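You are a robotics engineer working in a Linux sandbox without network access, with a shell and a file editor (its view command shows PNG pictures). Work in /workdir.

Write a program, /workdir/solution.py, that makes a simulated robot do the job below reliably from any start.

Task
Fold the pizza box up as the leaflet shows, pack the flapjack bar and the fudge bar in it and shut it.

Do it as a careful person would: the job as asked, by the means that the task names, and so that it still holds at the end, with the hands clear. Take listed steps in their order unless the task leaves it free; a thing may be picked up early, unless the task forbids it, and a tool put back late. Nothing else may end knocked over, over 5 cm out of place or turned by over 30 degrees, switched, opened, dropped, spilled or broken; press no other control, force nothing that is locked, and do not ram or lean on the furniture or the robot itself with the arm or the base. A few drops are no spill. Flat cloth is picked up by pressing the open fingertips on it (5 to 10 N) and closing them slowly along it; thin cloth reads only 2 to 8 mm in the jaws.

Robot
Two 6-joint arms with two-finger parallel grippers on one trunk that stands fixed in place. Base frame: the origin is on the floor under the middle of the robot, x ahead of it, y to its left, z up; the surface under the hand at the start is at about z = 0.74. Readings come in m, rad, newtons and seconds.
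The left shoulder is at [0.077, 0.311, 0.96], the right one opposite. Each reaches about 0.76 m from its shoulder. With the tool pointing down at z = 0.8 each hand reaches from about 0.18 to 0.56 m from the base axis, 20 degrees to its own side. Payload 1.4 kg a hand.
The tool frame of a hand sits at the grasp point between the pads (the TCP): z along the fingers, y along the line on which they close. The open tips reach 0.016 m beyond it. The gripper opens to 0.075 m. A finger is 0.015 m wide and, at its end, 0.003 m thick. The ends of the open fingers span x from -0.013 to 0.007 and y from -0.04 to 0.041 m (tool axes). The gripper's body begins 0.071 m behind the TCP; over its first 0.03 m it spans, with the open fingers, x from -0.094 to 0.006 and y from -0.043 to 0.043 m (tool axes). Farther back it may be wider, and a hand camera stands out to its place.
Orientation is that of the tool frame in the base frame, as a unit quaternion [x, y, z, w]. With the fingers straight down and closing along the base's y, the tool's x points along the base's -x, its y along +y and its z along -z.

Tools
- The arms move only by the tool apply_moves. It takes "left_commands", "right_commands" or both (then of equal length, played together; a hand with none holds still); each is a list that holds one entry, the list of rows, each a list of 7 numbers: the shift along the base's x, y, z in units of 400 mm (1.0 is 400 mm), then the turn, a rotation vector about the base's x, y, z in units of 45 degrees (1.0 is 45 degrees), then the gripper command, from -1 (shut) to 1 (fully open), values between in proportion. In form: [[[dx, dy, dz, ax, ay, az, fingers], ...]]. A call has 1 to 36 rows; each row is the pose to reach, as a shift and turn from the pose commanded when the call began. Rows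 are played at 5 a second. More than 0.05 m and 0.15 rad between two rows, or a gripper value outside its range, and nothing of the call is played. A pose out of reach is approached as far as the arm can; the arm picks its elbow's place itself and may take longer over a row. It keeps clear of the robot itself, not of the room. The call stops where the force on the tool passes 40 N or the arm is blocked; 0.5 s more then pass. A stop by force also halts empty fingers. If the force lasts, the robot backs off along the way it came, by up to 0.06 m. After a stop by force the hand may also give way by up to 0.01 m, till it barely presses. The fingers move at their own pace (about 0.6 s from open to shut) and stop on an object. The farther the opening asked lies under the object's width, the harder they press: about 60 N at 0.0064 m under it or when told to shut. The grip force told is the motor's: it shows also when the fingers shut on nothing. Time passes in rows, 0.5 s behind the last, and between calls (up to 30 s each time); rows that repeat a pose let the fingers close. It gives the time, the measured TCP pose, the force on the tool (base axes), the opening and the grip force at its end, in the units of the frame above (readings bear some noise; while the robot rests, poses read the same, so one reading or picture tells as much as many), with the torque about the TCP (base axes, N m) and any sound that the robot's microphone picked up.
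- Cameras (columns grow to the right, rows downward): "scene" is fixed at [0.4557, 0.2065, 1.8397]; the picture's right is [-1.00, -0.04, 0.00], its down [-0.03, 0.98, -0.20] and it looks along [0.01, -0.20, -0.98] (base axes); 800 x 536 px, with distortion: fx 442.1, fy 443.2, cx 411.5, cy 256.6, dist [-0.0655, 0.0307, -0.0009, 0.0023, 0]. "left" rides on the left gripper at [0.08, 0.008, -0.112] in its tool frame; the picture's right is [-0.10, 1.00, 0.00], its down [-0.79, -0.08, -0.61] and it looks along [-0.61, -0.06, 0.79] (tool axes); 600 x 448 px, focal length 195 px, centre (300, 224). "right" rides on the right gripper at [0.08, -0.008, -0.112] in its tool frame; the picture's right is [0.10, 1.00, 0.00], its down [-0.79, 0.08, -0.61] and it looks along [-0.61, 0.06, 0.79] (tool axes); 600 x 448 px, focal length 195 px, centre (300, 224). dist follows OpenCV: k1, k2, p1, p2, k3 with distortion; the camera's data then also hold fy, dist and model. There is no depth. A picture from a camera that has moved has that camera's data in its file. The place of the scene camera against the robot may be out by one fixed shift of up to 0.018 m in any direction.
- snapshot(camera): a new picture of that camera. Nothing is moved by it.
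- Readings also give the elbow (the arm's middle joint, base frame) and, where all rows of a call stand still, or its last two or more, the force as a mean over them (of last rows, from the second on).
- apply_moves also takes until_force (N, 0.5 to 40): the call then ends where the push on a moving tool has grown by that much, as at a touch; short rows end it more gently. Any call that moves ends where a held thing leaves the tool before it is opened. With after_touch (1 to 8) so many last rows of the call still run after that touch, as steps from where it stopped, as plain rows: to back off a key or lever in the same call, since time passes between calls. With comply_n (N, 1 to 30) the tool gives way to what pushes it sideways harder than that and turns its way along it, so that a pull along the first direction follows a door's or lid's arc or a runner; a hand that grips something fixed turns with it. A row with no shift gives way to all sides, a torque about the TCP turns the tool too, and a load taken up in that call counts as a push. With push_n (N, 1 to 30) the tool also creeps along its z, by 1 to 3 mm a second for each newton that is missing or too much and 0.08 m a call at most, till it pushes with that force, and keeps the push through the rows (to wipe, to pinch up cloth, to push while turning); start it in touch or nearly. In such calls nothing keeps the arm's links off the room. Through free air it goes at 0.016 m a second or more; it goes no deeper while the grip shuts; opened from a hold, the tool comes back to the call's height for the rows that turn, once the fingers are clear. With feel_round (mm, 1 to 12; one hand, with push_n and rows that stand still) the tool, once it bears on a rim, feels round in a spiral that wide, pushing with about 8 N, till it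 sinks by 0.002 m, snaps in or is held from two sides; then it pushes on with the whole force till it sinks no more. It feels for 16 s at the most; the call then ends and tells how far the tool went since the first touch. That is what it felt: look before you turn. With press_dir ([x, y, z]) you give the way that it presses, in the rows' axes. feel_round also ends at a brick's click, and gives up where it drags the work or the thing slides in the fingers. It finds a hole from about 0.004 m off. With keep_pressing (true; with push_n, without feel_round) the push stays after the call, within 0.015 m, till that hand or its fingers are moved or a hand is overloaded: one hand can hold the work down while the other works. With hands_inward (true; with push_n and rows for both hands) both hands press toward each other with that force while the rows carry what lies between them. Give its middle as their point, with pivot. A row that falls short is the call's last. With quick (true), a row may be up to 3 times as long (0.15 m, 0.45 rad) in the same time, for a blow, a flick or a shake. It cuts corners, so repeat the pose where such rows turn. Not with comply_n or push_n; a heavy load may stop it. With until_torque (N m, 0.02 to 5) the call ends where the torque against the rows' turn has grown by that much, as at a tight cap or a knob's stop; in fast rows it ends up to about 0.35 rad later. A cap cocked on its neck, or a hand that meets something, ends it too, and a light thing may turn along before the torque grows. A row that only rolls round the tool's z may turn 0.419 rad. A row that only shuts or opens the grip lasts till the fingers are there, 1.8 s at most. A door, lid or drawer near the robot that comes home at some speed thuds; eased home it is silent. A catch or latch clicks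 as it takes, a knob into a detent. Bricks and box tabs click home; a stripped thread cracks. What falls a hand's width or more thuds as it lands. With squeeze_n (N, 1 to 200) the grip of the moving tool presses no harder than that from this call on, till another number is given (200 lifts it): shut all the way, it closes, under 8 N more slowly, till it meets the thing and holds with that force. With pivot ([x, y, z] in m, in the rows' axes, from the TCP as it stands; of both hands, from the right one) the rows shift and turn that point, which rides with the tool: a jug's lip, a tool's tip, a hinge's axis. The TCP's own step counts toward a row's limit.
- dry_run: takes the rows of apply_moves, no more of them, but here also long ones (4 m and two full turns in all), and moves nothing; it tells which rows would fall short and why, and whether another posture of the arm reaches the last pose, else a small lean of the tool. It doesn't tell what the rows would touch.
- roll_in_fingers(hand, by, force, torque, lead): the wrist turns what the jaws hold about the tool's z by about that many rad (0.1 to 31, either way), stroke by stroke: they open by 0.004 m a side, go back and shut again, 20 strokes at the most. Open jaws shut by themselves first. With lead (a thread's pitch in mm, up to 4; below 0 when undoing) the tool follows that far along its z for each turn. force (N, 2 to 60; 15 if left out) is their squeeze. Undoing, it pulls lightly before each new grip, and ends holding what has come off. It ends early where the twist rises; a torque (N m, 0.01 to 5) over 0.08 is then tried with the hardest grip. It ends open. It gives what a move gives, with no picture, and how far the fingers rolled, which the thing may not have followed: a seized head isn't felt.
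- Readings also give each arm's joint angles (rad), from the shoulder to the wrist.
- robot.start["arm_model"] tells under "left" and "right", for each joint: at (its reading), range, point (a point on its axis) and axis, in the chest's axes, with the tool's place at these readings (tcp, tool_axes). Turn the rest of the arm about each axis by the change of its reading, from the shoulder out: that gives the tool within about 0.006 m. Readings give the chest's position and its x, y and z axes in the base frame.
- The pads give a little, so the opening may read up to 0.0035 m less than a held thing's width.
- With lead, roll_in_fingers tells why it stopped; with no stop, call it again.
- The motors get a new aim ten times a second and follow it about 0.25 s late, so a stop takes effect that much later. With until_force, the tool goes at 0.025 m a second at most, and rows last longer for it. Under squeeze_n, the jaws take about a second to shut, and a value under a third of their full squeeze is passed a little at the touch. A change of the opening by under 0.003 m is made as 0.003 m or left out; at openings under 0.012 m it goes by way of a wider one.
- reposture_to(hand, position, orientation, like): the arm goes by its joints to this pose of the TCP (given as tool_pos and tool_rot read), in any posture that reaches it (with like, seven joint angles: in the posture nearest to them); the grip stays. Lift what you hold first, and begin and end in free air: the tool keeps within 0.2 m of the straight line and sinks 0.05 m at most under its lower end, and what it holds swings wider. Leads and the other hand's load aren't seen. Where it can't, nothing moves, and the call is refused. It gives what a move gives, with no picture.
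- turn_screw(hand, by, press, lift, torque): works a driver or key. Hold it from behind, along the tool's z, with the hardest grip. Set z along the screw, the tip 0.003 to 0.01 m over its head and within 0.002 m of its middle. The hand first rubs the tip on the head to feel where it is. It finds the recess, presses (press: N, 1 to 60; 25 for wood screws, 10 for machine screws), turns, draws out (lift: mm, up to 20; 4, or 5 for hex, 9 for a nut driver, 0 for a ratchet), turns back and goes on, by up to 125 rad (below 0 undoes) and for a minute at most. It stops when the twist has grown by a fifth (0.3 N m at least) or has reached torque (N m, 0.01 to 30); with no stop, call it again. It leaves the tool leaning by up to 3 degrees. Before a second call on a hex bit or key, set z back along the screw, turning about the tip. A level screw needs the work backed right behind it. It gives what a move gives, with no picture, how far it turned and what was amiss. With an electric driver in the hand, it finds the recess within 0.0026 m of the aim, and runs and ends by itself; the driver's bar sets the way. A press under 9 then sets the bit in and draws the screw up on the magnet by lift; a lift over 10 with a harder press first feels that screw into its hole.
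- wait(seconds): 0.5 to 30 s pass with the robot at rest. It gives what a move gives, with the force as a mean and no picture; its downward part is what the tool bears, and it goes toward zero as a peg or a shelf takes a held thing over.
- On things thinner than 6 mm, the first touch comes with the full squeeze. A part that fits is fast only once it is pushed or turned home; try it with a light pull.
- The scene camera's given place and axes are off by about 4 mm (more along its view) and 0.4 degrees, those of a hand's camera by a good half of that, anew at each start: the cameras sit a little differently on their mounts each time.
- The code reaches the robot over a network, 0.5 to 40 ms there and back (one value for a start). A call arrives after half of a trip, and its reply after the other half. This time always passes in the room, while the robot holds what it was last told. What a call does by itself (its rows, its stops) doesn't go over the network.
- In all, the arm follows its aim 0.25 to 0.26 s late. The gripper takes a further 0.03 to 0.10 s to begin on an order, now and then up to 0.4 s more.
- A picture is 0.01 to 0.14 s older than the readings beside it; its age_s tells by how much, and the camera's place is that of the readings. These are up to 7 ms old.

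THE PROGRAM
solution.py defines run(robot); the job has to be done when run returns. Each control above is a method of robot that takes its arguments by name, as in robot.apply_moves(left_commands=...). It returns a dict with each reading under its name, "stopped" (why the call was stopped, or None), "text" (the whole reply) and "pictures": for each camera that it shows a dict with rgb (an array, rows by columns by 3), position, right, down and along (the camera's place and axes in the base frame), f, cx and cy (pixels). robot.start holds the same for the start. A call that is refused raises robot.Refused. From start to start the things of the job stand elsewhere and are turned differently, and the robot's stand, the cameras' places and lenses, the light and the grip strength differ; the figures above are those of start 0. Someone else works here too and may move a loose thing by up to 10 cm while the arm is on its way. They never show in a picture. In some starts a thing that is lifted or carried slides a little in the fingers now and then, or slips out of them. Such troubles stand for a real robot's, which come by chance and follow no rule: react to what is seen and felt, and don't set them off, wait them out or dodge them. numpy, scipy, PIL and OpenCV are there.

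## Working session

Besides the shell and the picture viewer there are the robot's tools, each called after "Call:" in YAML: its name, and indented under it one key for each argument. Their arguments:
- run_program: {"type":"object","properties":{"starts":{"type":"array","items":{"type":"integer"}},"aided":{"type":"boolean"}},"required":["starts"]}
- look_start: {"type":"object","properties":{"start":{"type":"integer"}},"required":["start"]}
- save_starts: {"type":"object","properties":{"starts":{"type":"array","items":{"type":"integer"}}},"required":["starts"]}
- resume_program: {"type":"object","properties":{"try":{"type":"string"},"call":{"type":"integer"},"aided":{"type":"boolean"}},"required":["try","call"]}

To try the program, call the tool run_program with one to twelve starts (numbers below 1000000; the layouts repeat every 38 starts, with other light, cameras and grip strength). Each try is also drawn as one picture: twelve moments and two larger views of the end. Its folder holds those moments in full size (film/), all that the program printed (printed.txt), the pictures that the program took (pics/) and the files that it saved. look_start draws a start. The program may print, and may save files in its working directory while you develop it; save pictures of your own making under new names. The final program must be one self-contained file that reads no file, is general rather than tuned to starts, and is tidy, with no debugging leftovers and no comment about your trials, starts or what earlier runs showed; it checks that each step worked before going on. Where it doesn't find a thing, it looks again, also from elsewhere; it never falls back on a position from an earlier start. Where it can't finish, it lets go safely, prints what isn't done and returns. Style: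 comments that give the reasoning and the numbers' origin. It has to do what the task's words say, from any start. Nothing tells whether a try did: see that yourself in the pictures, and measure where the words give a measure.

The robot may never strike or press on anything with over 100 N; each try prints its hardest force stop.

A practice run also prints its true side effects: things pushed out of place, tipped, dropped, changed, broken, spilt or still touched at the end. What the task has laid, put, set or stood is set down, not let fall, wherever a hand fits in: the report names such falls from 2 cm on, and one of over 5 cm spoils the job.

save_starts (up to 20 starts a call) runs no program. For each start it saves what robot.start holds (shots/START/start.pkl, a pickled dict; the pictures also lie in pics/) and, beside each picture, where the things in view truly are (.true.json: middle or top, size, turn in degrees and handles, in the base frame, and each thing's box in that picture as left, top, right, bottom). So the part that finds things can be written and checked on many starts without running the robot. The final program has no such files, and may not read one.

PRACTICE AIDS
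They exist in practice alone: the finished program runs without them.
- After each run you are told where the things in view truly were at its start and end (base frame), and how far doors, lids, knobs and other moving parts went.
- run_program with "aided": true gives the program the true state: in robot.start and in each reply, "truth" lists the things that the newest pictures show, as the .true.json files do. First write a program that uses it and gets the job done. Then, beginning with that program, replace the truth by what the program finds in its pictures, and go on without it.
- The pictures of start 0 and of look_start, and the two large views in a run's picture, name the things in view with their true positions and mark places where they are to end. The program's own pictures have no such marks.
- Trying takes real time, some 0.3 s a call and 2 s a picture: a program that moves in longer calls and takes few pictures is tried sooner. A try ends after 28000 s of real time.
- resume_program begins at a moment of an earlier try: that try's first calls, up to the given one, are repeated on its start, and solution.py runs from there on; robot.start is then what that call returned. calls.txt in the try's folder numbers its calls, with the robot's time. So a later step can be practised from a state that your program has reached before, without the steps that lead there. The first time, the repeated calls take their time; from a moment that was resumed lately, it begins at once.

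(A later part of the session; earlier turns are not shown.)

```bash
cd /workdir; cat src/e_move.py src/d_room.py
```

```text
FRICTION=np.radians([0.27,0.8,0.5,0.4,0.47,0.45])
STIFF=np.array([80,80,80,40,10,10.])
OTHER={'left':'right','right':'left'}
class Stuck(Exception):
    """A step can't go on as planned."""
class Lost(Stuck):
    """The box isn't where or as it was believed to be."""
class Pt:
    """A way point: tool point `at` is at p; R tool axes; w opening; f force the tool is to put on things; grip: opening asked for"""
    def __init__(s,p,R,w,at=TIP,f=(0,0,0),grip=None):
        s.R=R; s.w=w; s.at=np.array(at,float); s.f=np.array(f,float); s.tcp=np.array(p,float)-R@s.at; s.grip=w if grip is None else grip
    def point(s,at=None): return s.tcp+s.R@(s.at if at is None else at)
    def but(s,shift=(0,0,0),w=None,f=None,grip=None):
        return Pt(s.point()+shift,s.R,s.w if w is None else w,s.at,s.f if f is None else f,grip if grip is not None or w is not None else s.grip)
def finger(sign,w): return TIP+[0,sign*w/2,0]
def between(a,b,step,spin=6.):
    pa,pb=a.point(b.at),b.point(); d=rotvec(b.R@a.R.T)
    n=max(1,int(np.ceil(max(np.linalg.norm(pb-pa)/step,np.linalg.norm(b.tcp-a.tcp)/36,np.degrees(np.linalg.norm(d))/spin,np.linalg.norm(b.f-a.f)/6,abs(b.w-a.w)/max(step*1.5,6))-1e-6)))
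    return [Pt(pa+(pb-pa)*t,turn(d*t)@a.R,a.w+(b.w-a.w)*t,b.at,a.f+(b.f-a.f)*t,a.grip+(b.grip-a.grip)*t) for t in np.arange(1,n+1)/n]
def pose_of(h,q,w): return Pt(*forward(h,q)[:2],w,np.zeros(3))
def rest_pose(h,swing=20): return Pt(shoulder(h)+heading(swing*SIDE[h])*215+Z*15,pointing(swing*SIDE[h]),OPEN)
def pressing(h,q,pt):
    """How far the joints' aims must lie beyond q, so that the soft arm puts the way point's force on things."""
    p,R,pts,ax=forward(h,q); return np.cross(ax,p+R@pt.at-pts)@pt.f/1000/STIFF
def span(q): return (UPPER+FORE)*np.cos((q[2]-FORE_BEND)/2)
def ease(q):
    """Room left in the joints, in mm of the same worth as clearance. The wrist sags by some degrees, and the arm gives way when more than 502 mm are asked for between shoulder and wrist."""
    return float(min(150*min((np.minimum(q-Q_LOW,Q_HIGH-q)-[0.05,0.05,0,0.1,0.15,0.1]).min(),2.45-q[2]),2*(502-span(q))))
MOST_LAG=0.17
SHORT=r'(left|right) hand out of reach[^:]*: row (\d+).*?short by ([\d.]+) m and ([\d.]+) rad'
class Body:
    def __init__(s,robot):
        s.robot=robot; s.last=robot.start; s.est=Belief(robot.start); s.room=None
        s.cmd={h:s.read(h) for h in HANDS}; s.aim={h:s.here(h) for h in HANDS}
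        s.lead={h:np.zeros(6) for h in HANDS}; s.bias={h:np.zeros(6) for h in HANDS}; s.fric={h:FRICTION.copy() for h in HANDS}
        s.q={h:inverse(h,*s.read(h)) for h in HANDS}; s.lost=set(); s.holding={}; s.cargo={}; s.clicks=0
        s.tries=Counter(); s.cleared=set(); s.packed={}; s.locked=False; s.doubts=s.outcomes=(); s.checked=False
    def read(s,h): return np.array(s.last[h+'_tool_pos'])*1000,Rotation.from_quat(s.last[h+'_tool_rot']).as_matrix()
    def width(s,h): return s.last[h+'_width']*1000
    def here(s,h):
        p,R=s.est.true(h,*s.read(h)); return Pt(p,R,min(s.width(h),OPEN),np.zeros(3))
    def balls(s,h,pt=None):
        pt=pt or s.aim[h]; return arm_balls(h,inverse(h,pt.tcp,pt.R),pt.w)
    def bulk(s,h,*pts):
        """An arm as an obstacle to the other one. The robot's own check goes by the poses that are asked for, so these count too."""
        postures=[]
        for pt in pts or [s.aim[h]]: motor=s.est.joints(h,pt.tcp,pt.R,1); postures+=[s.balls(h,pt),arm_balls(h,motor+pressing(h,motor,pt),pt.w)]
        return obstacle(*postures)
    def spare(s,h,pt,card,touch=None,other=None,bar=None):
        q=inverse(h,pt.tcp,pt.R)
        if ease(q)<-40 or span(q)>UPPER+FORE-0.01: return min(ease(q),-28)-np.linalg.norm(forward(h,q)[0]-pt.tcp)
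        motor=s.est.joints(h,pt.tcp,pt.R,1)
        if ease(motor)<-15: return ease(motor)
        lag=pressing(h,motor,pt) if pt.f.any() else np.zeros(6)
        return min(ease(motor),500*(MOST_LAG-abs(lag[1])),s.clearance(arm_balls(h,q,pt.w),arm_balls(h,motor+lag,pt.w),card,touch,other,bar))
    def clearance(s,true,asked,card,touch=None,other=None,bar=None):
        room=min(s.room.spare(true,card,touch,bar),(beyond(asked,CHEST[None])[:,0]-RADII).min()-4)
        return room if other is None else min(room,apart(true,other)-6,apart(asked,other)-10)
    def path(s,h,pts,step=30.,spin=6.):
        out=[s.aim[h]]
        for p in pts: out+=between(out[-1],p,step,spin)
        return out[1:]
    def row(s,h,pt):
        q=s.est.joints(h,pt.tcp,pt.R); s.lead[h]=np.clip(s.lead[h]+(q-s.q[h])/0.003,-1,1); s.q[h]=q
        lag=pressing(h,q,pt); lag/=max(abs(lag[1])/(MOST_LAG-0.008),1)
        p,R,_,_=forward(h,np.clip(q+lag+s.fric[h]*s.lead[h]+s.bias[h],Q_LOW+0.02,Q_HIGH-0.02))
        return p,R,pt
    def play(s,paths,free=False,again=0,carry_on=False,**kw):
        rows={h:[s.row(h,p) for p in v] for h,v in paths.items()}; n=max(len(v) for v in rows.values())
        rows={h:v+v[-1:]*(n-len(v)) for h,v in rows.items()}
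        i=shortfalls=0
        while i<n:
            out=[]; index=[]; prev={h:s.cmd[h] for h in rows}
            while i<n:
                d={h:(rows[h][i][0]-prev[h][0],rotvec(rows[h][i][1]@prev[h][1].T)) for h in rows}
                k=int(max(max(np.linalg.norm(a)/48,np.linalg.norm(b)/0.144) for a,b in d.values()))+1
                if out and (len(out)+k>36 or any(np.trace(rows[h][i][1]@s.cmd[h][1].T)<-0.7 for h in rows)): break
                for t in np.arange(1,k+1)/k: out.append({h:(prev[h][0]+d[h][0]*t,turn(d[h][1]*t)@prev[h][1],rows[h][i][2]) for h in rows})
                prev={h:rows[h][i][:2] for h in rows}; index+=[i]*k; i+=1
            args={h+'_commands':[[[*((r[h][0]-s.cmd[h][0])/400).tolist(),*(rotvec(r[h][1]@s.cmd[h][1].T)/(np.pi/4)).tolist(),float(np.clip(2*r[h][2].grip/OPEN-1,-1,1))] for r in out]] for h in rows}
            was={h:s.read(h) for h in rows}
            s.last=s.robot.apply_moves(**args,**kw); s.note()
            short={h:(int(k),1000*float(far),float(turned)) for h,k,far,turned in re.findall(SHORT,s.last['text'])}
            end=min([len(out)]+[k for k,_,_ in short.values()])
            for h in rows:
                before=out[end-2][h] if end>1 else s.cmd[h]; s.cmd[h]=out[end-1][h][:2]; s.aim[h]=out[end-1][h][2]; p,R=s.read(h)
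                s.est.moved(h,np.linalg.norm(p-was[h][0])/120+np.linalg.norm(rotvec(R@was[h][1].T))/0.7+0.03)
                if h in short:
                    s.lost.add(h); (p,R),(_,far,turned)=s.cmd[h],short[h]
                    s.cmd[h]=(p+unit(before[0]-p)*far,turn(unit(rotvec(before[1]@R.T))*turned)@R)
            if s.last['stopped']:
                for h in rows: s.cmd[h]=s.read(h); s.halt(h)
                at=re.search(r'row (\d+)',s.last['stopped'])
                if not(again and at and ('limit' in s.last['stopped'] or carry_on and 'left the tool' in s.last['stopped'])): return False
                again-=1; i=index[min(int(at.group(1)),len(index))-1]
            elif short:
                shortfalls+=1; i=index[end-1]+1
                if shortfalls>10 or max(far for _,far,_ in short.values())>(25 if i==n else 50):
                    for h in rows: s.halt(h)
                    raise Stuck('an arm cannot follow its way')
        if free:
            for h in rows:
                if h in s.lost or np.linalg.norm(s.read(h)[0]-forward(h,s.q[h])[0])>25: s.resync(h); continue
                e=np.clip(s.q[h]-inverse(h,*s.read(h)),-0.02,0.02); e[1:4]*=ramp(s.q[h][2],0.6,1.0)
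                s.bias[h]+=0.25*e; s.fric[h]=np.clip(s.fric[h]+0.2*e*s.lead[h],0.4*FRICTION,2*FRICTION)
        return True
    def halt(s,h):
        """Take the pose where the hand has stopped as its aim."""
        grip=s.aim[h].grip; s.aim[h]=s.here(h); s.aim[h].grip=grip; s.q[h]=inverse(h,*s.read(h)); s.lead[h]*=0
    def note(s): s.clicks+=s.last['text'].count('click')
    def wait(s,seconds): s.last=s.robot.wait(seconds=seconds); s.note()
    def go(s,h,*pts,step=30.,spin=6.,**kw): return s.play({h:s.path(h,pts,step,spin)},**kw)
    def resync(s,h):
        """After a stop the robot's commanded pose is unknown; a move by the joints sets it anew."""
        p,R,_=s.row(h,s.aim[h])
        try: s.last=s.robot.reposture_to(hand=h,position=(p/1000).tolist(),orientation=Rotation.from_matrix(R).as_quat().tolist(),like=list(s.last[h+'_joint angles']))
        except s.robot.Refused: return
        s.cmd[h]=(p,R); s.lost.discard(h); s.note()
    def berth(s,h,q,w,card,other):
        """The clearance of an arm on its way, and of what it carries."""
        p,R,_,_=forward(h,q); room=s.clearance(arm_balls(h,q,w),arm_balls(h,s.est.joints(h,p,R,1),w),card,None,other)
        if h not in s.cargo: return room
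        P=p+s.cargo[h]@R.T; return min(room,card.gaps(P).min()-18,beyond(P,s.room.solids()).min()-18,P[:,2].min()-TABLE-22)
    def route(s,h,goal,start=None):
        """Poses that lead by the joints to the goal, and how much they lack of 14 mm clearance. It tries the direct way, ways over higher poses, then random detours."""
        start=start or s.aim[h]; card=Card(s.est.box()); other=s.bulk(OTHER[h]); a,z,home=(inverse(h,p.tcp,p.R) for p in(start,goal,rest_pose(h)))
        def raised(q,by): return q+np.array([0,-0.3,0.05,0.05,0,0])*by
        def tucked(q): return np.r_[q[0],home[1:5],q[5]]
        vias=[[],[raised((a+z)/2,0.5)]]+[[raised(a,k),raised(z,k)] for k in(0.35,0.8,1.4)]+[[raised(a,k),tucked(a),tucked(z),raised(z,k)] for k in(0,0.4,0.9)]+[[raised(a,k),home,raised(z,k)] for k in(0,0.4,0.9)]
        vias+=[[z+(a-z)*DICE.uniform()+DICE.normal(size=6)*[0.1,0.25,0.3,0.3,0.15,0.2]] for _ in range(80)]
        best=(-np.inf,None); ends=[s.berth(h,q,p.w,card,other) for q,p in((a,start),(z,goal))]
        for via in vias:
            qs=[a]
            for q in via+[z]:
                n=int(max(abs(q-qs[-1])/[0.07,0.07,0.09,0.12,0.12,0.135]))+1; qs+=list(np.linspace(qs[-1],q,n+1)[1:])
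            k=np.arange(len(qs)); ws=start.w+(goal.w-start.w)*np.minimum(k/min(k[-1],5),1)
            need=np.minimum(14,np.minimum(ends[0]-2+3*k,ends[1]-2+3*k[::-1]))
            lack=np.inf
            for q,w,m in zip(qs,ws,need):
                lack=min(lack,s.berth(h,q,w,card,other)-m,300*joint_margin(q))
                if lack<best[0]: break
            if lack>best[0]: best=(lack,[pose_of(h,q,w) for q,w in zip(qs[1:-1],ws[1:-1])]+[goal])
            if lack>=0 or via is vias[10] and best[0]>-6: break
        return best
    def at_rest(s,h): return np.linalg.norm(s.aim[h].tcp-rest_pose(h).tcp)<5
    def travel(s,h,goal):
        if h in s.lost and s.here(h).point(TIP)[2]>TABLE+25: s.halt(h); s.resync(h)
        lack,pts=s.route(h,goal)
        if lack<-14 and not s.at_rest(OTHER[h]) and not s.aim[OTHER[h]].f.any():
            s.play({OTHER[h]:s.route(OTHER[h],rest_pose(OTHER[h]))[1]}); lack,pts=s.route(h,goal)
        if lack<-14: raise Stuck('no clear way for the %s arm'%h)
        return s.play({h:pts},free=True,squeeze_n=200)
    def look(s,name):
        r=s.robot.snapshot(camera=name); tell(r)
        vw=s.est.view(name,r['pictures'][name],None if name=='scene' else s.read(name)); vw.room=s.room
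        for h in HANDS: vw.hide(s.balls(h,s.here(h)),RADII*np.where(DEPTH>200,0.85,1))
        for h,P in s.cargo.items(): vw.hide(s.here(h).tcp+P@s.here(h).R.T,np.full(len(P),13))
        return vw
DICE=np.random.default_rng(0)
def search(score,*ranges,draws=150):
    """The best arguments for score(): random draws from the ranges (lists are choices), then smaller and smaller steps from the best."""
    dice=DICE
    def draw(near=None,size=1):
        return [(r[dice.integers(len(r))] if near is None else near[i]) if isinstance(r,list) else dice.uniform(*r) if near is None
                else float(np.clip(near[i]+dice.normal()*size*(r[1]-r[0]),*r)) for i,r in enumerate(ranges)]
    found=sorted(((score(*x),x) for x in(draw() for _ in range(draws))),key=lambda f:-f[0])[:3]
    for k in range(draws):
        i=k%3 if k<draws//2 else int(np.argmax([f[0] for f in found])); x=draw(found[i][1],0.15*(1-k/draws)+0.015); v=score(*x)
        if v>found[i][0]: found[i]=(v,x)
    return max(found,key=lambda f:f[0])
# ---------------------------------------------------------------- what the arms must keep clear of
def _hand_balls():
    balls=[]
    for z,x0,x1,r in((14,-4,3,2),(7,-7,2,2.7),(-1,-11,1,3.7),(-10,-18,0,5),(-20,-27,-1,6),(-31,-44,-2,7.5),(-43,-72,-4,9),(-57,-84,-6,12)):
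        for x in np.linspace(x0,x1,int((x1-x0)/(1.5*r+3))+2): balls+=[(x,s*r,z,r,s) for s in(1,-1)]
    balls+=[(x,s*19,-55,8,s) for x in(-89,-1) for s in(1,-1)]+[(x,y,-74,15,0) for x in(-80,-57,-33,-10) for y in(-28,0,28)]
    balls+=[(-44,0,z,29,0) for z in(-105,-128,-150)]+[(x,0,-124,8,0) for x in(0,18,36,54)]+[(86,0,-121,21,0)]
    return np.array(balls,float)
BALLS=_hand_balls()
# link (upper arm, forearm, wrist), offset across it, offset along it from its far joint, radius
LINKS=np.array([(0,-10,-198,45),(0,-10,-132,45),(0,-10,-66,45),(0,-12,5,62),(1,-58,-240,55),(1,-47,-190,40),(1,-35,-145,33),(1,-24,-100,33),(1,-12,-55,37),(1,0,-3,48),
                (2,-4,-54,46),(2,-8,0,31),(2,-44,7,28),(2,-70,-19,32),(2,-72,9,31)])
LINK_R=LINKS[:,3]
RADII=np.r_[BALLS[:,3],LINK_R]
FINGER=np.r_[BALLS[:,4],LINK_R*0]
DEPTH=np.r_[16-BALLS[:,2],LINK_R*0+300]
BIG=(RADII>=7.5)|(DEPTH<3)
def arm_balls(h,q,w):
    p,R,pts,ax=forward(h,q); c=BALLS[:,:3].copy(); c[:,1]+=BALLS[:,4]*w/2
    along=np.diff(pts[1:5],axis=0)/[[UPPER],[FORE],[WRIST]]; x,y,_=ax[1]; across=along@[[0,0,-y],[0,0,x],[y,-x,0]]; k=LINKS[:,0]
    return np.vstack([p+c@R.T,pts[2+k]+across[k]*LINKS[:,1:2]+along[k]*LINKS[:,2:3]])
def obstacle(*arms):
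    """The larger balls of an arm in one or more postures, as rows of x, y, z and radius."""
    return np.vstack([np.c_[P,RADII][BIG] for P in arms])
def apart(P,other): return float(((cdist(P[BIG],other[:,:3])-other[:,3]).min(1)-RADII[BIG]).min())
def block(centre,yaw,half):
    """The six faces of an upright block, as rows of outward normal and offset."""
    N=np.r_[rot(Z,yaw).T,-rot(Z,yaw).T]; return np.c_[N,-N@centre-np.r_[half,half]]
def beyond(P,faces):
    """Distance of points from solids given by their faces (one column for each solid); negative within."""
    e=(P@faces[...,:3].reshape(-1,3).T+faces[...,3].ravel()).reshape(*P.shape[:-1],-1,6)
    return np.sqrt((np.maximum(e,0)**2).sum(-1))+np.minimum(e.max(-1),0)
CHEST=block([0,0,829],0,[162,390,29])
def _edges():
    out=np.zeros((len(POLY),8,3)); out[:,:,2]=-1e3
    for i,P in enumerate(POLY):
        E=np.roll(P,-1,0)-P; n=np.c_[E[:,1],-E[:,0]]/np.linalg.norm(E,axis=1)[:,None]; out[i,:len(P)]=np.c_[n,-(n*P).sum(1)]
    return out
EDGES=_edges()
class Card:
    """The box in one state, ready for distance checks."""
    def __init__(s,state):
        F=state.frames(); s.R=np.array([F[n][0] for n in NAMES]); s.t=np.array([F[n][1] for n in NAMES])
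    def gaps(s,P):
        L=(P[None]-s.t[:,None])@s.R
        out=np.maximum((L[...,:2]@EDGES[:,:,:2].transpose(0,2,1)+EDGES[:,None,:,2]).max(2),0)
        return np.hypot(out,L[...,2])-THICK/2
SOFT=FINGER!=0
CARD_MARGIN=RADII+np.where(DEPTH>200,14,np.where(SOFT,3,8))
class Room:
    """The table's near edge (heading of its inward normal, distance), the leaflet and the bars (x, y, heading)."""
    def __init__(s,edge,leaflet,bars):
        s.edge,s.leaflet,s.bars=edge,leaflet,bars; s.cache={}; s.keep_out=[]
    def on_table(s,P): return P@heading(s.edge[0])-s.edge[1]
    def solids(s,but=None):
        """The faces of the chest, the leaflet and the bars."""
        key=tuple(tuple(place) for n,place in s.bars.items() if n!=but)
        if key not in s.cache:
            foot=np.array([*s.leaflet[:2],TABLE]); back=heading(s.leaflet[2]); stand=block(foot+100*back,s.leaflet[2],[100,SHEET[0]/2,SHEET[2]])
            slope=unit(Z*SHEET[1]-back*SHEET[2]); stand[3]=[*slope,-slope@foot]
            s.cache[key]=np.array([CHEST,stand]+[block([x,y,TABLE],yaw,[BAR[0]/2,BAR[1]/2,BAR[2]+THICK]) for x,y,yaw in key])
        return np.array([*s.cache[key],*s.keep_out]) if s.keep_out else s.cache[key]
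    def spare(s,P,card,touch=None,bar=None):
        """The least clearance (mm) beyond what errors of pose may use up. With `touch`, the fingers may meet the table and those panels."""
        gaps=card.gaps(P)-CARD_MARGIN; table=P[:,2]-TABLE-RADII-10*~SOFT
        if touch is not None:
            for n in touch: gaps[NAMES.index(n),SOFT]=np.inf
            table[DEPTH<25]=np.inf
        solid=(beyond(P,s.solids(bar))-RADII[:,None]).min(0)
        return float(min(gaps.min(),table.min(),(solid-[14,20,6,6,6][:len(solid)]).min()))
```

```bash
cd /workdir; grep -n -E 'flapjack' runs/084_start31/out.txt | cut -c1-250 | head -30; tail -30 runs/084_start31/out.txt | cut -c1-300; ls runs/084_start31/film; grep -n -i 'thud' runs/084_start31/*.txt | head
```

```text
9:#clear away the flapjack 0  t30 cpu5
18:#clear away the flapjack 0  t57 cpu14
310:#pack the flapjack 0  t1024 cpu145
313:seek flapjack 0.14 392,332,140 true 500,464,8,-32,0
314:seek flapjack 0.14 424,312,154 true 500,464,8,-32,0
315:seek flapjack 0.01 384,324,116 
316:seek flapjack 0.03 624,320,26 true 500,464,8,-32,0
317:seek flapjack 0.00 -100,-800,184 true 500,464,8,-32,0
318:STUCK the flapjack bar was not found
320:#pack the flapjack 0  t1074 cpu149
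323:seek flapjack 0.14 392,332,140 true 500,464,8,-32,0
324:seek flapjack 0.14 392,332,140 true 500,464,8,-32,0
325:seek flapjack 0.02 384,324,116 
326:seek flapjack 0.04 484,176,64 true 500,464,8,-32,0
327:seek flapjack 0.00 -100,-800,184 true 500,464,8,-32,0
328:STUCK the flapjack bar was not found
330:#pack the flapjack 0  t1118 cpu153
333:seek flapjack 0.14 392,332,140 true 500,464,8,-32,0
334:seek flapjack 0.15 392,332,140 true 500,464,8,-32,0
335:seek flapjack 0.00 380,324,116 
336:seek flapjack 0.00 -100,-800,184 
337:seek flapjack 0.00 -100,-800,184 
338:STUCK the flapjack bar was not found
339:GIVE UP pack the flapjack
#pack the flapjack 0  t1024 cpu145
pack 6,7,5,5 -2,34,180 8 left -1,0,-37,6
bar 0.00 -100,-800,184 640,160,140 true 500,464,8,-32,0
seek flapjack 0.14 392,332,140 true 500,464,8,-32,0
seek flapjack 0.14 424,312,154 true 500,464,8,-32,0
seek flapjack 0.01 384,324,116 
seek flapjack 0.03 624,320,26 true 500,464,8,-32,0
seek flapjack 0.00 -100,-800,184 true 500,464,8,-32,0
STUCK the flapjack bar was not found
@31 1073.9
#pack the flapjack 0  t1074 cpu149
pack 3,6,5,7 -2,-34,360 8 left -1,0,-31,-7
bar 0.00 -100,-800,184 640,160,140 
seek flapjack 0.14 392,332,140 true 500,464,8,-32,0
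seek flapjack 0.14 392,332,140 true 500,464,8,-32,0
seek flapjack 0.02 384,324,116 
seek flapjack 0.04 484,176,64 true 500,464,8,-32,0
seek flapjack 0.00 -100,-800,184 true 500,464,8,-32,0
STUCK the flapjack bar was not found
@32 1117.7
#pack the flapjack 0  t1118 cpu153
pack 6,6,5,7 -2,-34,360 8 left -1,-1,-33,-7
bar 0.00 -100,-800,184 640,160,140 
seek flapjack 0.14 392,332,140 true 500,464,8,-32,0
seek flapjack 0.15 392,332,140 true 500,464,8,-32,0
seek flapjack 0.00 380,324,116 
seek flapjack 0.00 -100,-800,184 
seek flapjack 0.00 -100,-800,184 
STUCK the flapjack bar was not found
GIVE UP pack the flapjack
00_0s.png
01_49s.png
02_87s.png
03_151s.png
04_253s.png
05_412s.png
06_570s.png
07_747s.png
08_924s.png
09_1048s.png
10_1095s.png
11_1155s.png
runs/084_start31/out.txt:27:   !!  ['heard: thud']
```

View /workdir/runs/084_start31/film.png

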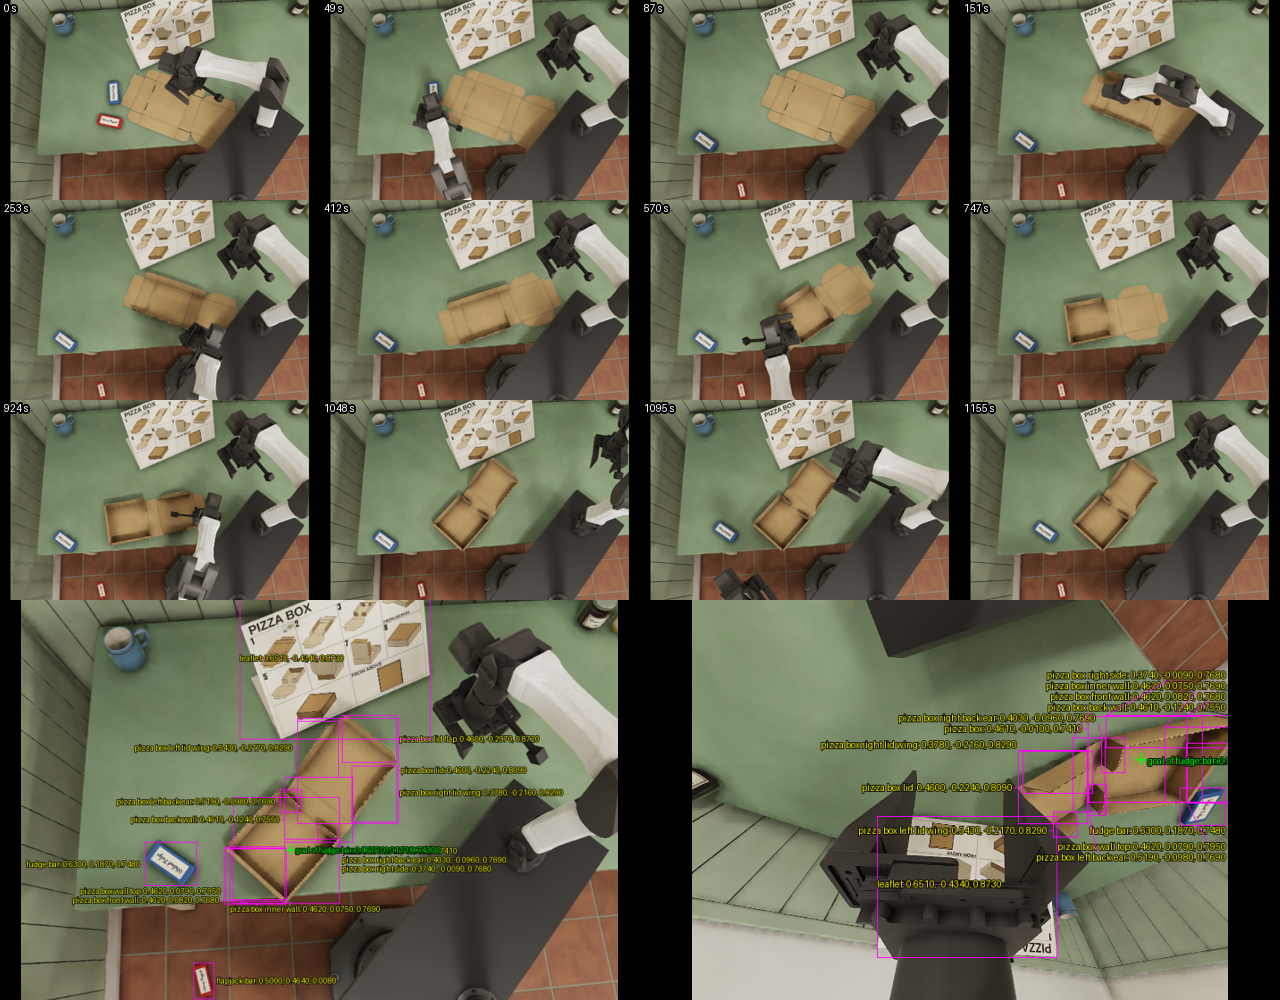

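```bash
cd /workdir; sed -n 1,36p runs/084_start31/out.txt | cut -c1-250; sed -n 1,60p runs/084_start31/calls.txt | cut -c1-160
```

```text
survey 1 blan 0.89 452,-152,19 leaf 1.59 579,-396,-24 flap 0.69 596,84,26 fudg 0.69 680,-28,138
  v1s none 0.91/118 B436,-156,19 ERR B14,6,0
  v2l  0.85/174  
  v3l  0.93/139  
  v4r  0.95/233  
  v5r  0.92/197  
edge -36,276
@1 30.0
#clear away the flapjack 0  t30 cpu5
clear 8 left 584,80,26 127/8 641,160,-42 0 1,0,-34,0
bar 0.65 580,76,26 584,80,26 true 579,79,748,-151,0
    down l 210,174,15 e 1,0,3 F 0,1,2 w75/0 | 
    grip l 210,176,14 e 2,2,2 F 1,-1,3 w48/4 | 
lack 0
    set l 292,235,14 e 0,1,5 F -5,2,4 w48/3 | 
bar 0.63 -1,0,-178 true 636,160,748,140,0
@2 56.6
#clear away the flapjack 0  t57 cpu14
@3 61.1
#clear away the fudge 0  t61 cpu14
clear 1 left 664,-32,138 82/-13 667,276,185 0 -1,14,-50,-9
bar 0.50 664,-36,138 664,-32,138 true 662,-33,748,-43,0
    down l 247,55,19 e 3,-2,3 F -9,10,3 w74/0 | 
    grip l 246,56,17 e 2,-1,1 F 3,-2,0 w49/4 | 
lack 0
    set l 344,340,23 e 3,-1,10 F -5,2,5 w48/4 | 
   !!  ['heard: thud']
bar 0.40 1,0,179 true 669,276,748,7,0
seek fudge 0.73 672,272,6 true 669,276,748,7,0
@4 86.8
#clear away the fudge 0  t87 cpu19
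@5 86.8
#pinch side+ 13:r,1,1,0  t87 cpu21
  v6r  0.88/149  
    catch r -3,110,-5 e -5,-1,-4 F 4,4,21 w60/15 | 
    d8 50,42,58 r -1,79,-5 e -3,0,-1 F 0,5,24 w51/6 | side+=46
1 1.4 s apply_moves
2 3.3 s apply_moves
3 3.3 s snapshot
4 5.1 s snapshot
5 5.2 s snapshot
6 9.9 s apply_moves
7 10.0 s snapshot
8 16.0 s apply_moves
9 16.0 s snapshot
10 19.7 s apply_moves
11 22.5 s apply_moves
12 22.5 s snapshot
13 26.5 s apply_moves
14 26.5 s snapshot
15 30.0 s apply_moves
16 31.8 s snapshot
17 42.5 s apply_moves
18 42.5 s snapshot
19 43.9 s apply_moves
20 45.0 s apply_moves
21 46.4 s apply_moves
22 48.5 s apply_moves
23 49.5 s apply_moves
24 52.4 s apply_moves
25 54.0 s apply_moves
26 55.1 s apply_moves
27 56.6 s apply_moves
28 56.7 s snapshot
29 61.1 s apply_moves
30 61.9 s snapshot
31 69.0 s apply_moves
32 69.0 s snapshot
33 70.3 s apply_moves
34 71.4 s apply_moves
35 72.6 s apply_moves
36 74.7 s apply_moves
37 75.7 s apply_moves
38 79.0 s apply_moves
39 80.5 s apply_moves
40 81.7 s apply_moves
41 83.2 s apply_moves
42 83.2 s snapshot
43 86.8 s apply_moves
44 86.8 s snapshot
45 92.6 s apply_moves
46 92.7 s snapshot
47 94.2 s apply_moves
48 97.7 s apply_moves
49 100.5 s apply_moves
50 103.0 s wait
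51 105.9 s apply_moves
52 106.0 s snapshot
53 107.1 s apply_moves
54 112.1 s apply_moves
55 114.3 s apply_moves
56 114.3 s snapshot
57 115.4 s apply_moves
58 122.7 s apply_moves
59 125.2 s wait
60 127.9 s apply_moves
```

```bash
cd /workdir; cat src/j_job.py dev/dbg.py
```

```text
# ---------------------------------------------------------------- the job
# plan(body, state, draws) gives (worth, ...); do(body, plan) carries it out; a plan worth less than `good` asks for a better place; `unease` ranks the places.
Step=namedtuple('Step','name plan do good unease')
EARS,WINGS=('bear+','bear-','fear+','fear-'),('wing+','wing-')
def deed(name,do,*what): return Step(name,lambda b,st,draws:(0,),lambda b,plan:do(b,*what),0,None)
def pinching(name,least,most,good,unease):
    return Step('pinch '+name,lambda b,st,draws:plan_pinch(b,st,name,draws),lambda b,plan:fold_flap(b,name,plan[1],least,most),good,unease)
def scooping(verb,name,unease,goal,force,seconds):
    return Step(verb+name,lambda b,st,draws:plan_scoop(b,st,name,goal,draws),lambda b,plan:scoop(b,name,plan,goal,force,seconds),6,unease)
def sweeping(verb,name,unease,goal,seconds):
    return Step(verb+name,lambda b,st,draws:plan_ear(b,st,name,goal,draws),lambda b,plan:fold_ear(b,name,plan,goal,seconds),5,unease)
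def next_step(b):
    """The first thing that is still to be done. An angle that is aimed for is eased by 2 degrees with each go, down to what will just do."""
    st=b.est.box(); a=st.ang
    def lacks(step,name,aim,least): return a[name]<max(aim-2*b.tries[step+name],least)
    if not b.locked:
        for n in sorted(b.room.bars,key=lambda n:-b.room.bars[n][1]):
            if not handles(st) and n not in b.cleared and b.tries['clear away the '+n]<4: return deed('clear away the '+n,clear_bar,n)
        if not handles(st): return pinching(max(SIDES,key=lambda n:plan_pinch(b,st,n)[0]+a[n]-3*b.tries['pinch '+n]),66,145,0,FOR_TRAY)
        for n in SIDES:
            if lacks('pinch ',n,66,55) and max(a['fear'+n[-1]],a['bear'+n[-1]])<30: return pinching(n,66,145,6,FOR_TRAY)
        for n in SIDES:
            if max(a['fear'+n[-1]],a['bear'+n[-1]])<30 and lacks('crease ',n,83,76): return scooping('crease ',n,FOR_TRAY,147,24,4)
        for n in EARS:
            if lacks('turn ',n,*((84,74) if n[0]=='b' else (76,70))): return sweeping('turn ',n,FOR_TRAY,*((160,4) if n[0]=='b' else (142,2)))
        if a['front']+bend(st,'inner')<21: return pinching('inner',21,70,3,FOR_TRAY)
        for n in SIDES:
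            if not wedged(st) and lacks('true ',n,84,79): return scooping('true ',n,FOR_TRAY,102,0,1)
        return Step('roll the front',plan_roll,roll_over,6,FOR_TRAY)
    if lid_angle(st)<11:
        for n in EARS[:2]:
            if lacks('true ',n,88,82): return sweeping('true ',n,FOR_TRAY,166,4)
        for n in WINGS:
            if lacks('pinch ',n,66,55): return pinching(n,66,145,6,FOR_WINGS)
        for n in WINGS:
            if lacks('crease ',n,89,83): return scooping('crease ',n,FOR_WINGS,158,0,5)
        if lacks('pinch ','flap',48,40): return pinching('flap',48,102,6,FOR_LID)
        return Step('raise the back',lambda b,st,draws:plan_raise(b,st,80,draws),lambda b,plan:raise_lid(b,plan,80),4,FOR_LID)
    for n in BARS:
        if n not in b.room.bars and n not in b.packed: return deed('find the '+n,seek_bar,n)
        if n not in b.packed: return deed('pack the '+n,pack_bar,n)
    if lid_angle(st)<178 or a['flap']<80: return Step('shut the lid',plan_shut,shut_lid,6,FOR_LID)
    if not b.checked: return deed('check the lid',check_lid)
def take_step(b,step):
    """Plan the step, move the box first if that gives the hands more room, and do it."""
    st=b.est.box(); plan=step.plan(b,st,100)
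    if -40<plan[0]<step.good: plan=max(plan,step.plan(b,st,220),key=lambda f:f[0])
    if plan[0]<step.good and b.tries['shift for '+step.name]<2:
        log(step.name,'only %.0f'%plan[0]); b.tries['shift for '+step.name]+=1; place=find_place(b,st,step,plan[0])
        if place is not None: return shift_box(b,place)
    b.tries[step.name]+=1; told(b,step,plan)
    if plan[0]<-14: raise Stuck('there is no room for it')
    step.do(b,plan)
def do_job(b):
    """Returns what could not be done, or None."""
    survey(b); lost=False; troubles=0
    while troubles<25:
        try:
            if lost: lost=False; refind(b)
            if b.outcomes: take_stock(b)
            step=next_step(b)
            if step is None: return None
            if b.tries[step.name]>=6: break
            take_step(b,step)
        except Stuck as why: log('STUCK',why); troubles+=1; lost=isinstance(why,Lost); come_clear(b)
    return next_step(b).name
def run(robot):
    b=Body(robot); work(b)
def work(b):
    try: left=do_job(b)
    except(Stuck,b.robot.Refused) as why: left=str(why)
    come_clear(b)
    for h in HANDS:
        with suppress(Stuck):
            if b.room: b.play({h:b.route(h,rest_pose(h))[1]},squeeze_n=200)
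    print('Not done: %s, and what follows it.'%left if left else 'The box is folded, packed and shut.')
import pickle,builtins,os,time
np.set_printoptions(suppress=True,linewidth=200,precision=1)
TRUE={'front':'front wall','top':'wall top','inner':'inner wall','back':'back wall','lid':'lid','flap':'lid flap','side+':'right side','side-':'left side','fear+':'right front ear','fear-':'left front ear','bear+':'right back ear','bear-':'left back ear','wing+':'right lid wing','wing-':'left lid wing'}
_f=open('out.txt','w')
_stuck=[0]
def log(*a): _stuck[0]+=a[:1]==('STUCK',); builtins.print(*a,file=_f,flush=True)
def I(v): return ','.join('%.0f'%x for x in np.ravel(v)).replace('-0','0')
def I1(v): return ','.join('%.1f'%x for x in np.ravel(v))
def fmt(r): return '%.0f:'%r[0]+','.join(x[0] if isinstance(x,str) else I(x) for x in r[1])
def tdict(r): return {t['name'].replace('pizza box ',''):t for t in r.get('truth',[])}
def tang(r):
    T=tdict(r); return {n:T[m]['now'] for n,m in TRUE.items() if m in T}
def truth_state(r):
    T=tdict(r)
    if 'pizza box' not in T: return None
    c=np.array(T['pizza box']['centre'])*1000; a=T['pizza box']['yaw']-90
    st=State([c[0],c[1],740],rot(Z,a),tang(r)); st.tilt=T['pizza box']['tilt']
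    A=[];Bq=[]
    for n in('front','back','side+','side-'):
        if TRUE[n] in T: A.append([*PANELS[n][1],0]); Bq.append(np.array(T[TRUE[n]]['pivot'])*1000)
    if len(A)>=3 and st.tilt<1:
        A=np.array(A+[[0,0,0]]);Bq=np.array(Bq+[c]); a=A[:,0]+1j*A[:,1]; b=Bq[:,0]+1j*Bq[:,1]
        th=np.angle(((b-b.mean())*np.conj(a-a.mean())).sum()); cc=b.mean()-a.mean()*np.exp(1j*th)
        st.c[:2]=cc.real,cc.imag; st.R=turn([0,0,th])
    return st
_was={}; _shot=[None]; _cnt=[0]; _priors=[]
def tell(r): _shot[0]=r; _priors.clear()
def tstr(r):
    st=truth_state(r); out=[]
    for k,v in tang(r).items():
        if abs(v-_was.get(k,0))>=1.5: out.append('%s=%.0f'%(k,v)); _was[k]=v
    if st:
        B=np.r_[st.c[:2],azimuth(st.R[:,0])]
        if (abs(B-_was.get('B',0))>[4,4,2]).any(): out.append('B'+I(B)); _was['B']=B
        if st.tilt: out.append('TILT%s'%st.tilt)
    return ' '.join(out)
def rep(b,h,tag='',at=None):
    st=b.est.box(); me=b.here(h); aim=b.aim[h]; at=aim.at if at is None else at
    loc=lambda p:(p-st.c)@st.R
    log('   ',tag,h[0],I(loc(me.point(at))),'e',I(loc(me.point(at))-loc(aim.point(at)) if getattr(b,'err_t',0)!=b.last['time_s'] else -b.err@st.R),'F',I(np.array(b.last[h+'_force'])@st.R),'w%.0f/%.0f'%(b.width(h),b.last[h+'_finger_force']),'|',tstr(b.last))
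def draw(st,vw,sc=1):
    im=cv2.resize(vw.pic['rgb'][...,::-1],None,fx=sc,fy=sc); A=measure(st,vw,st.frames(),3)
    if A is None: return im
    E,q,n,idx,sil,ppm,d,good=A
    for qq,s,g in zip(q,sil,good): cv2.circle(im,tuple(int(x) for x in (qq+0.5)*sc),1,((255,0,0) if s else (255,255,0)) if g else (0,0,255),-1)
    return im
_STD=('stops so far','stopped in row','time_s','left_','right_','chest','right joints','left joints')
_note0=Body.note
def _note(s):
    _note0(s)
    x=[l for l in s.last['text'].split('\n') if not l.startswith(_STD)]
    if x or s.last['stopped']: log('   !!',(s.last['stopped'] or '').replace('the force on the tool passed its','').replace('; the commanded p','|')[11:62],[l.replace('hand out of reach, approached as far as the arm can','OOR')[:130] for l in x] or '')
Body.note=_note
_see0=Belief.see
def _see(s,vw,*a,**k):
    _priors.append((s.x.copy(),s.P.copy(),a,k)); return _see0(s,vw,*a,**k)
Belief.see=_see
def record(b,vw,seen):
    _cnt[0]+=1; st=b.est.box(); T=truth_state(_shot[0]); bad=[]
    vw.p,vw.R=b.est.camera(vw.name,vw.pic,vw.tool,b.est.x)
    if T:
        d=way(place_of(T),place_of(st))
        if (abs(d)>[9,9,2]).any(): bad.append('B'+I(d))
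    bad+=['%s:%.0f~%.0f'%(n,st.ang[n],b.est.doubt(n)) for n,a in tang(_shot[0]).items() if abs(st.ang[n]-a)>(4.5 if n not in('top','inner') else 12)]
    im=draw(st,vw); cv2.putText(im,'v%d'%_cnt[0],(250,16),0,0.55,(0,255,255),1); cv2.imwrite('v%03d_%s.jpg'%(_cnt[0],vw.name),im,[1,80])
    pickle.dump((vw.name,{**vw.pic,'rgb':cv2.imencode('.png',vw.pic['rgb'])[1],'grey':cv2.imencode('.png',(vw.grey*255).astype(np.uint8))[1],'edge':b.room.edge},vw.tool,[(x,P.astype(np.float32),a,k) for x,P,a,k in _priors[:3]],T and(place_of(T),T.ang)),open('v%03d.pkl'%_cnt[0],'wb'))
    log('  v%d%s'%(_cnt[0],vw.name[0]),{True:'',False:'FAIL',None:'none'}[seen],'%.2f/%d'%(getattr(vw,'share',0),getattr(vw,'count',0)),tstr(_shot[0]) if T else '~'+bstr(st),'ERR '+' '.join(bad) if bad else '')
_bel={}
def bstr(st):
    out=[]
    for k,v in st.ang.items():
        if abs(v-_bel.get(k,0))>=2.5: out.append('%s=%.0f'%(k,v)); _bel[k]=v
    if (abs(place_of(st)-_bel.get('B',0))>[5,5,2]).any(): out.append('B'+I(place_of(st))); _bel['B']=place_of(st)
    return ' '.join(out)
_n=[0]
def told(b,step,plan):
    log('#%s'%step.name,fmt(plan) if len(plan)>1 and plan[1] else plan[0],'hold '+I(plan[2]) if len(plan)>2 and plan[2] else '','t%.0f cpu%.0f'%(b.last['time_s'],time.process_time()))
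_take0=take_step
def take_step(b,step):
    if b.tries[step.name]>=5 or _stuck[0]>=7: log('GIVE UP',step.name); b.tries[step.name]=9; return
    _n[0]+=1; save(b,str(_n[0])); log('@%d %s'%(_n[0],b.last['time_s'])); _take0(b,step)
def save(b,name):
    d={k:v for k,v in b.__dict__.items() if k not in('robot','last','vw')}; est=d.pop('est'); aim=d.pop('aim'); d['room']=d['room'].__dict__
    pickle.dump((d,est.__dict__,{h:a.__dict__ for h,a in aim.items()}),open('ck_%s.pkl'%name,'wb'))
def load(robot,path):
    b=Body.__new__(Body); d,e,aim=pickle.load(open(path,'rb')); b.outcomes=(); b.cargo={}; b.checked=False; b.cleared=set(); b.__dict__.update(d); b.robot=robot; b.last=robot.start
    r=Room.__new__(Room); r.keep_out=[]; r.__dict__.update(b.room); b.room=r
    b.est=Belief.__new__(Belief); b.est.__dict__.update(e); b.aim={}
    for h,a in aim.items(): b.aim[h]=Pt.__new__(Pt); b.aim[h].__dict__.update(a)
    return b
def resume(robot,run,n):
    'run: folder name'
    global survey
    import glob
    b=load(robot,'/workdir/runs/%s/ck_%d.pkl'%(run,n)); survey=lambda b:None; _n[0]=n-1; return b
def tbar(name):
    t=tdict(_shot[0]).get(name+' bar'); return 'true '+I([*np.array(t['centre'])*1000,t['yaw'],t.get('tilt',0)]) if t else ''
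def auto(robot,*runs):
    'resume from the checkpoint whose time matches'
    import glob
    for d in sorted(sum((glob.glob('/workdir/runs/%s*'%r) for r in runs),[])):
        if not os.path.exists(d+'/out.txt') or os.path.samefile(d,'.'): continue
        m=[int(l[1:].split()[0]) for l in open(d+'/out.txt') if l[0]=='@' and abs(float(l.split()[1])-robot.start['time_s'])<0.15]
        if m: log('resumed',d,m[0]); return resume(robot,os.path.basename(d),m[0])
    raise SystemExit('no checkpoint')
def only(robot,runs,n=1,until=lambda b:False):
    'resume and do n steps'
    global next_step
    b=auto(robot,*runs); first=_n[0]; ns=next_step
    next_step=lambda b:None if _n[0]>=first+n or until(b) else ns(b)
    work(b)
```

```bash
cd /workdir; n=$(grep -n '#raise the back' runs/084_start33/out.txt | head -1 | cut -d: -f1); sed -n "$n,\$p" runs/084_start33/out.txt | cut -c1-200
```

```text
#raise the back 10:r,w,1,138,1,-15 hold 33,-2,0,10,-8,-34 t1224 cpu224
  v113l  0.89/176  
    hold l 35,2,0 e 6,2,-3 F 0,-2,19 w0/38 | 
  v114r  0.88/113  
    grasp r -283,81,25 e 0,-2,-3 F 2,-2,0 w2/50 | wing+=89
    20 r -265,82,90 e 1,0,-2 F 1,0,-5 w3/11 | lid=5
    40 r -225,82,144 e 0,0,-2 F 0,-1,-6 w3/11 | 
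    60 r -175,82,178 e -8,0,-5 F -4,4,-6 w3/11 | lid=2 flap=47
    80 r -127,86,196 e -27,4,-2 F -9,4,-3 w3/11 | back=78 lid=-8 flap=39
    back r -213,85,157 e 0,3,3 F 2,0,2 w3/9 | lid=5 flap=57
  v115r  0.35/54 back=28 ERR flap:71~2
@33 1265.8
#pack the flapjack 0  t1266 cpu226
pack 8,7,8,5 -36,0,270 9 left -1,-2,-18,3
bar 0.52 588,328,26 600,196,154 true 589,325,748,-155,0
@34 1277.5
#pack the flapjack 0  t1278 cpu228
pack 0,-1,0,0 32,0,90 6 left -1,25,-32,-4
bar 0.62 588,328,26 588,328,206 true 589,325,748,-155,0
    down l 293,-92,15 e 0,-1,1 F 0,3,2 w75/0 | lid=-1
    grip l 294,-88,13 e 0,2,0 F 0,0,0 w49/3 | 
lack 2
  v116l FAIL 0.25/59 B384,-28,75 ERR B39,73,5 flap:71~2
carry: the box is not as expected
    back l 294,-90,14 e 0,0,4 F 0,1,2 w48/6 | 
bar 0.63 155,251,-143 true 590,327,748,-154,0
  v117l FAIL 0.33/44  ERR B39,73,5 flap:71~3
STUCK the box is not as expected
refind 0.93 384,-28,74 {}
  v118r  0.79/177  
  v119r  0.81/128  
  v120r  0.76/153  
@35 1334.8
#pack the flapjack 0  t1335 cpu237
pack 3,2,-4,2 32,0,90 8 left 1,-24,-27,6
bar 0.60 584,324,26 584,328,26 true 590,327,748,-154,0
    down l 372,-81,15 e 0,0,1 F -1,3,2 w75/0 | 
    grip l 370,-81,16 e -2,0,2 F -1,5,1 w48/4 | 
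lack 3
  v121l FAIL 0.42/83 B350,-87,69 ERR B37,62,6 flap:71~5
carry: the box is not as expected
    back l 371,-81,17 e -2,-1,6 F -1,0,4 w47/6 | 
bar 0.65 197,321,41 true 592,325,748,-154,0
  v122r  0.86/197  
@36 1377.6
#pack the flapjack 0  t1378 cpu244
pack -3,-1,-3,-4 -2,34,180 2 left 1,-25,-31,0
bar 0.59 588,324,26 592,328,26 true 592,325,748,-154,0
    down l 445,-53,13 e 0,0,1 F 0,-1,1 w75/0 | 
    grip l 443,-51,12 e -2,3,1 F -2,4,1 w48/5 | 
lack 2
  v123l FAIL 0.01/16 B284,-182,82 ERR B69,102,-14 flap:71~7
carry: the box is not as expected
    back l 448,-53,14 e 3,0,5 F -1,1,2 w48/4 | 
bar 0.60 267,397,138 true 596,328,748,-154,0
  v124r FAIL 0.02/16  ERR B69,102,-14
STUCK the box is not as expected
refind 0.90 284,-180,81 {}
  v125r  0.82/161  ERR flap:71~3
  v126r  0.83/81  ERR flap:71~3
  v127r  0.93/134  
@37 1449.4
#pack the flapjack 0  t1449 cpu255
pack -21,2,-23,-1 -2,34,180 6 left 1,-25,-24,-2
bar 0.61 592,328,26 588,328,26 true 596,328,748,-154,0
    down l 531,-216,14 e 1,-1,2 F 0,-2,2 w75/0 | 
    grip l 530,-215,15 e 0,0,2 F 0,5,2 w48/5 | 
lack 3
  v128l  0.89/108  ERR flap:71~4
    set l 25,29,18 e 2,-5,6 F 0,0,4 w48/4 | 
bar 0.77 2,-4,-178 true 252,-183,751,82,0
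@38 1478.5
#pack the fudge 0  t1478 cpu258
pack 5 -2,-34,360 8 left 1,0,-26,6
bar 0.60 664,244,42 656,280,0 true 666,240,748,-136,0
@39 1483.0
#pack the fudge 0  t1483 cpu258
pack -1 -2,-34,360 3 left 1,2,-44,5
bar 0.55 664,236,42 664,244,42 true 666,240,748,-136,0
    down l 466,-325,19 e 0,-3,4 F -1,-2,1 w72/0 | 
    grip l 467,-323,19 e 1,-2,4 F 1,7,2 w47/6 | 
lack -48
bar 0.65 355,429,140 true 665,241,748,-138,0
@40 1495.3
#pack the fudge 0  t1495 cpu260
pack -4 -2,-34,360 -2 left 1,-2,-39,0
tow 14 left 593,215,-9 1,0,-42,0
STUCK no clear way for the left arm
@41 1495.3
#pack the fudge 0  t1495 cpu264
pack -5 -2,-34,360 -0 left 1,-15,-33,-3
STUCK no clear way for the left arm
@42 1495.3
#pack the fudge 0  t1495 cpu265
pack -3 -2,-34,360 2 left 1,-12,-43,4
STUCK no clear way for the left arm
GIVE UP pack the fudge
```

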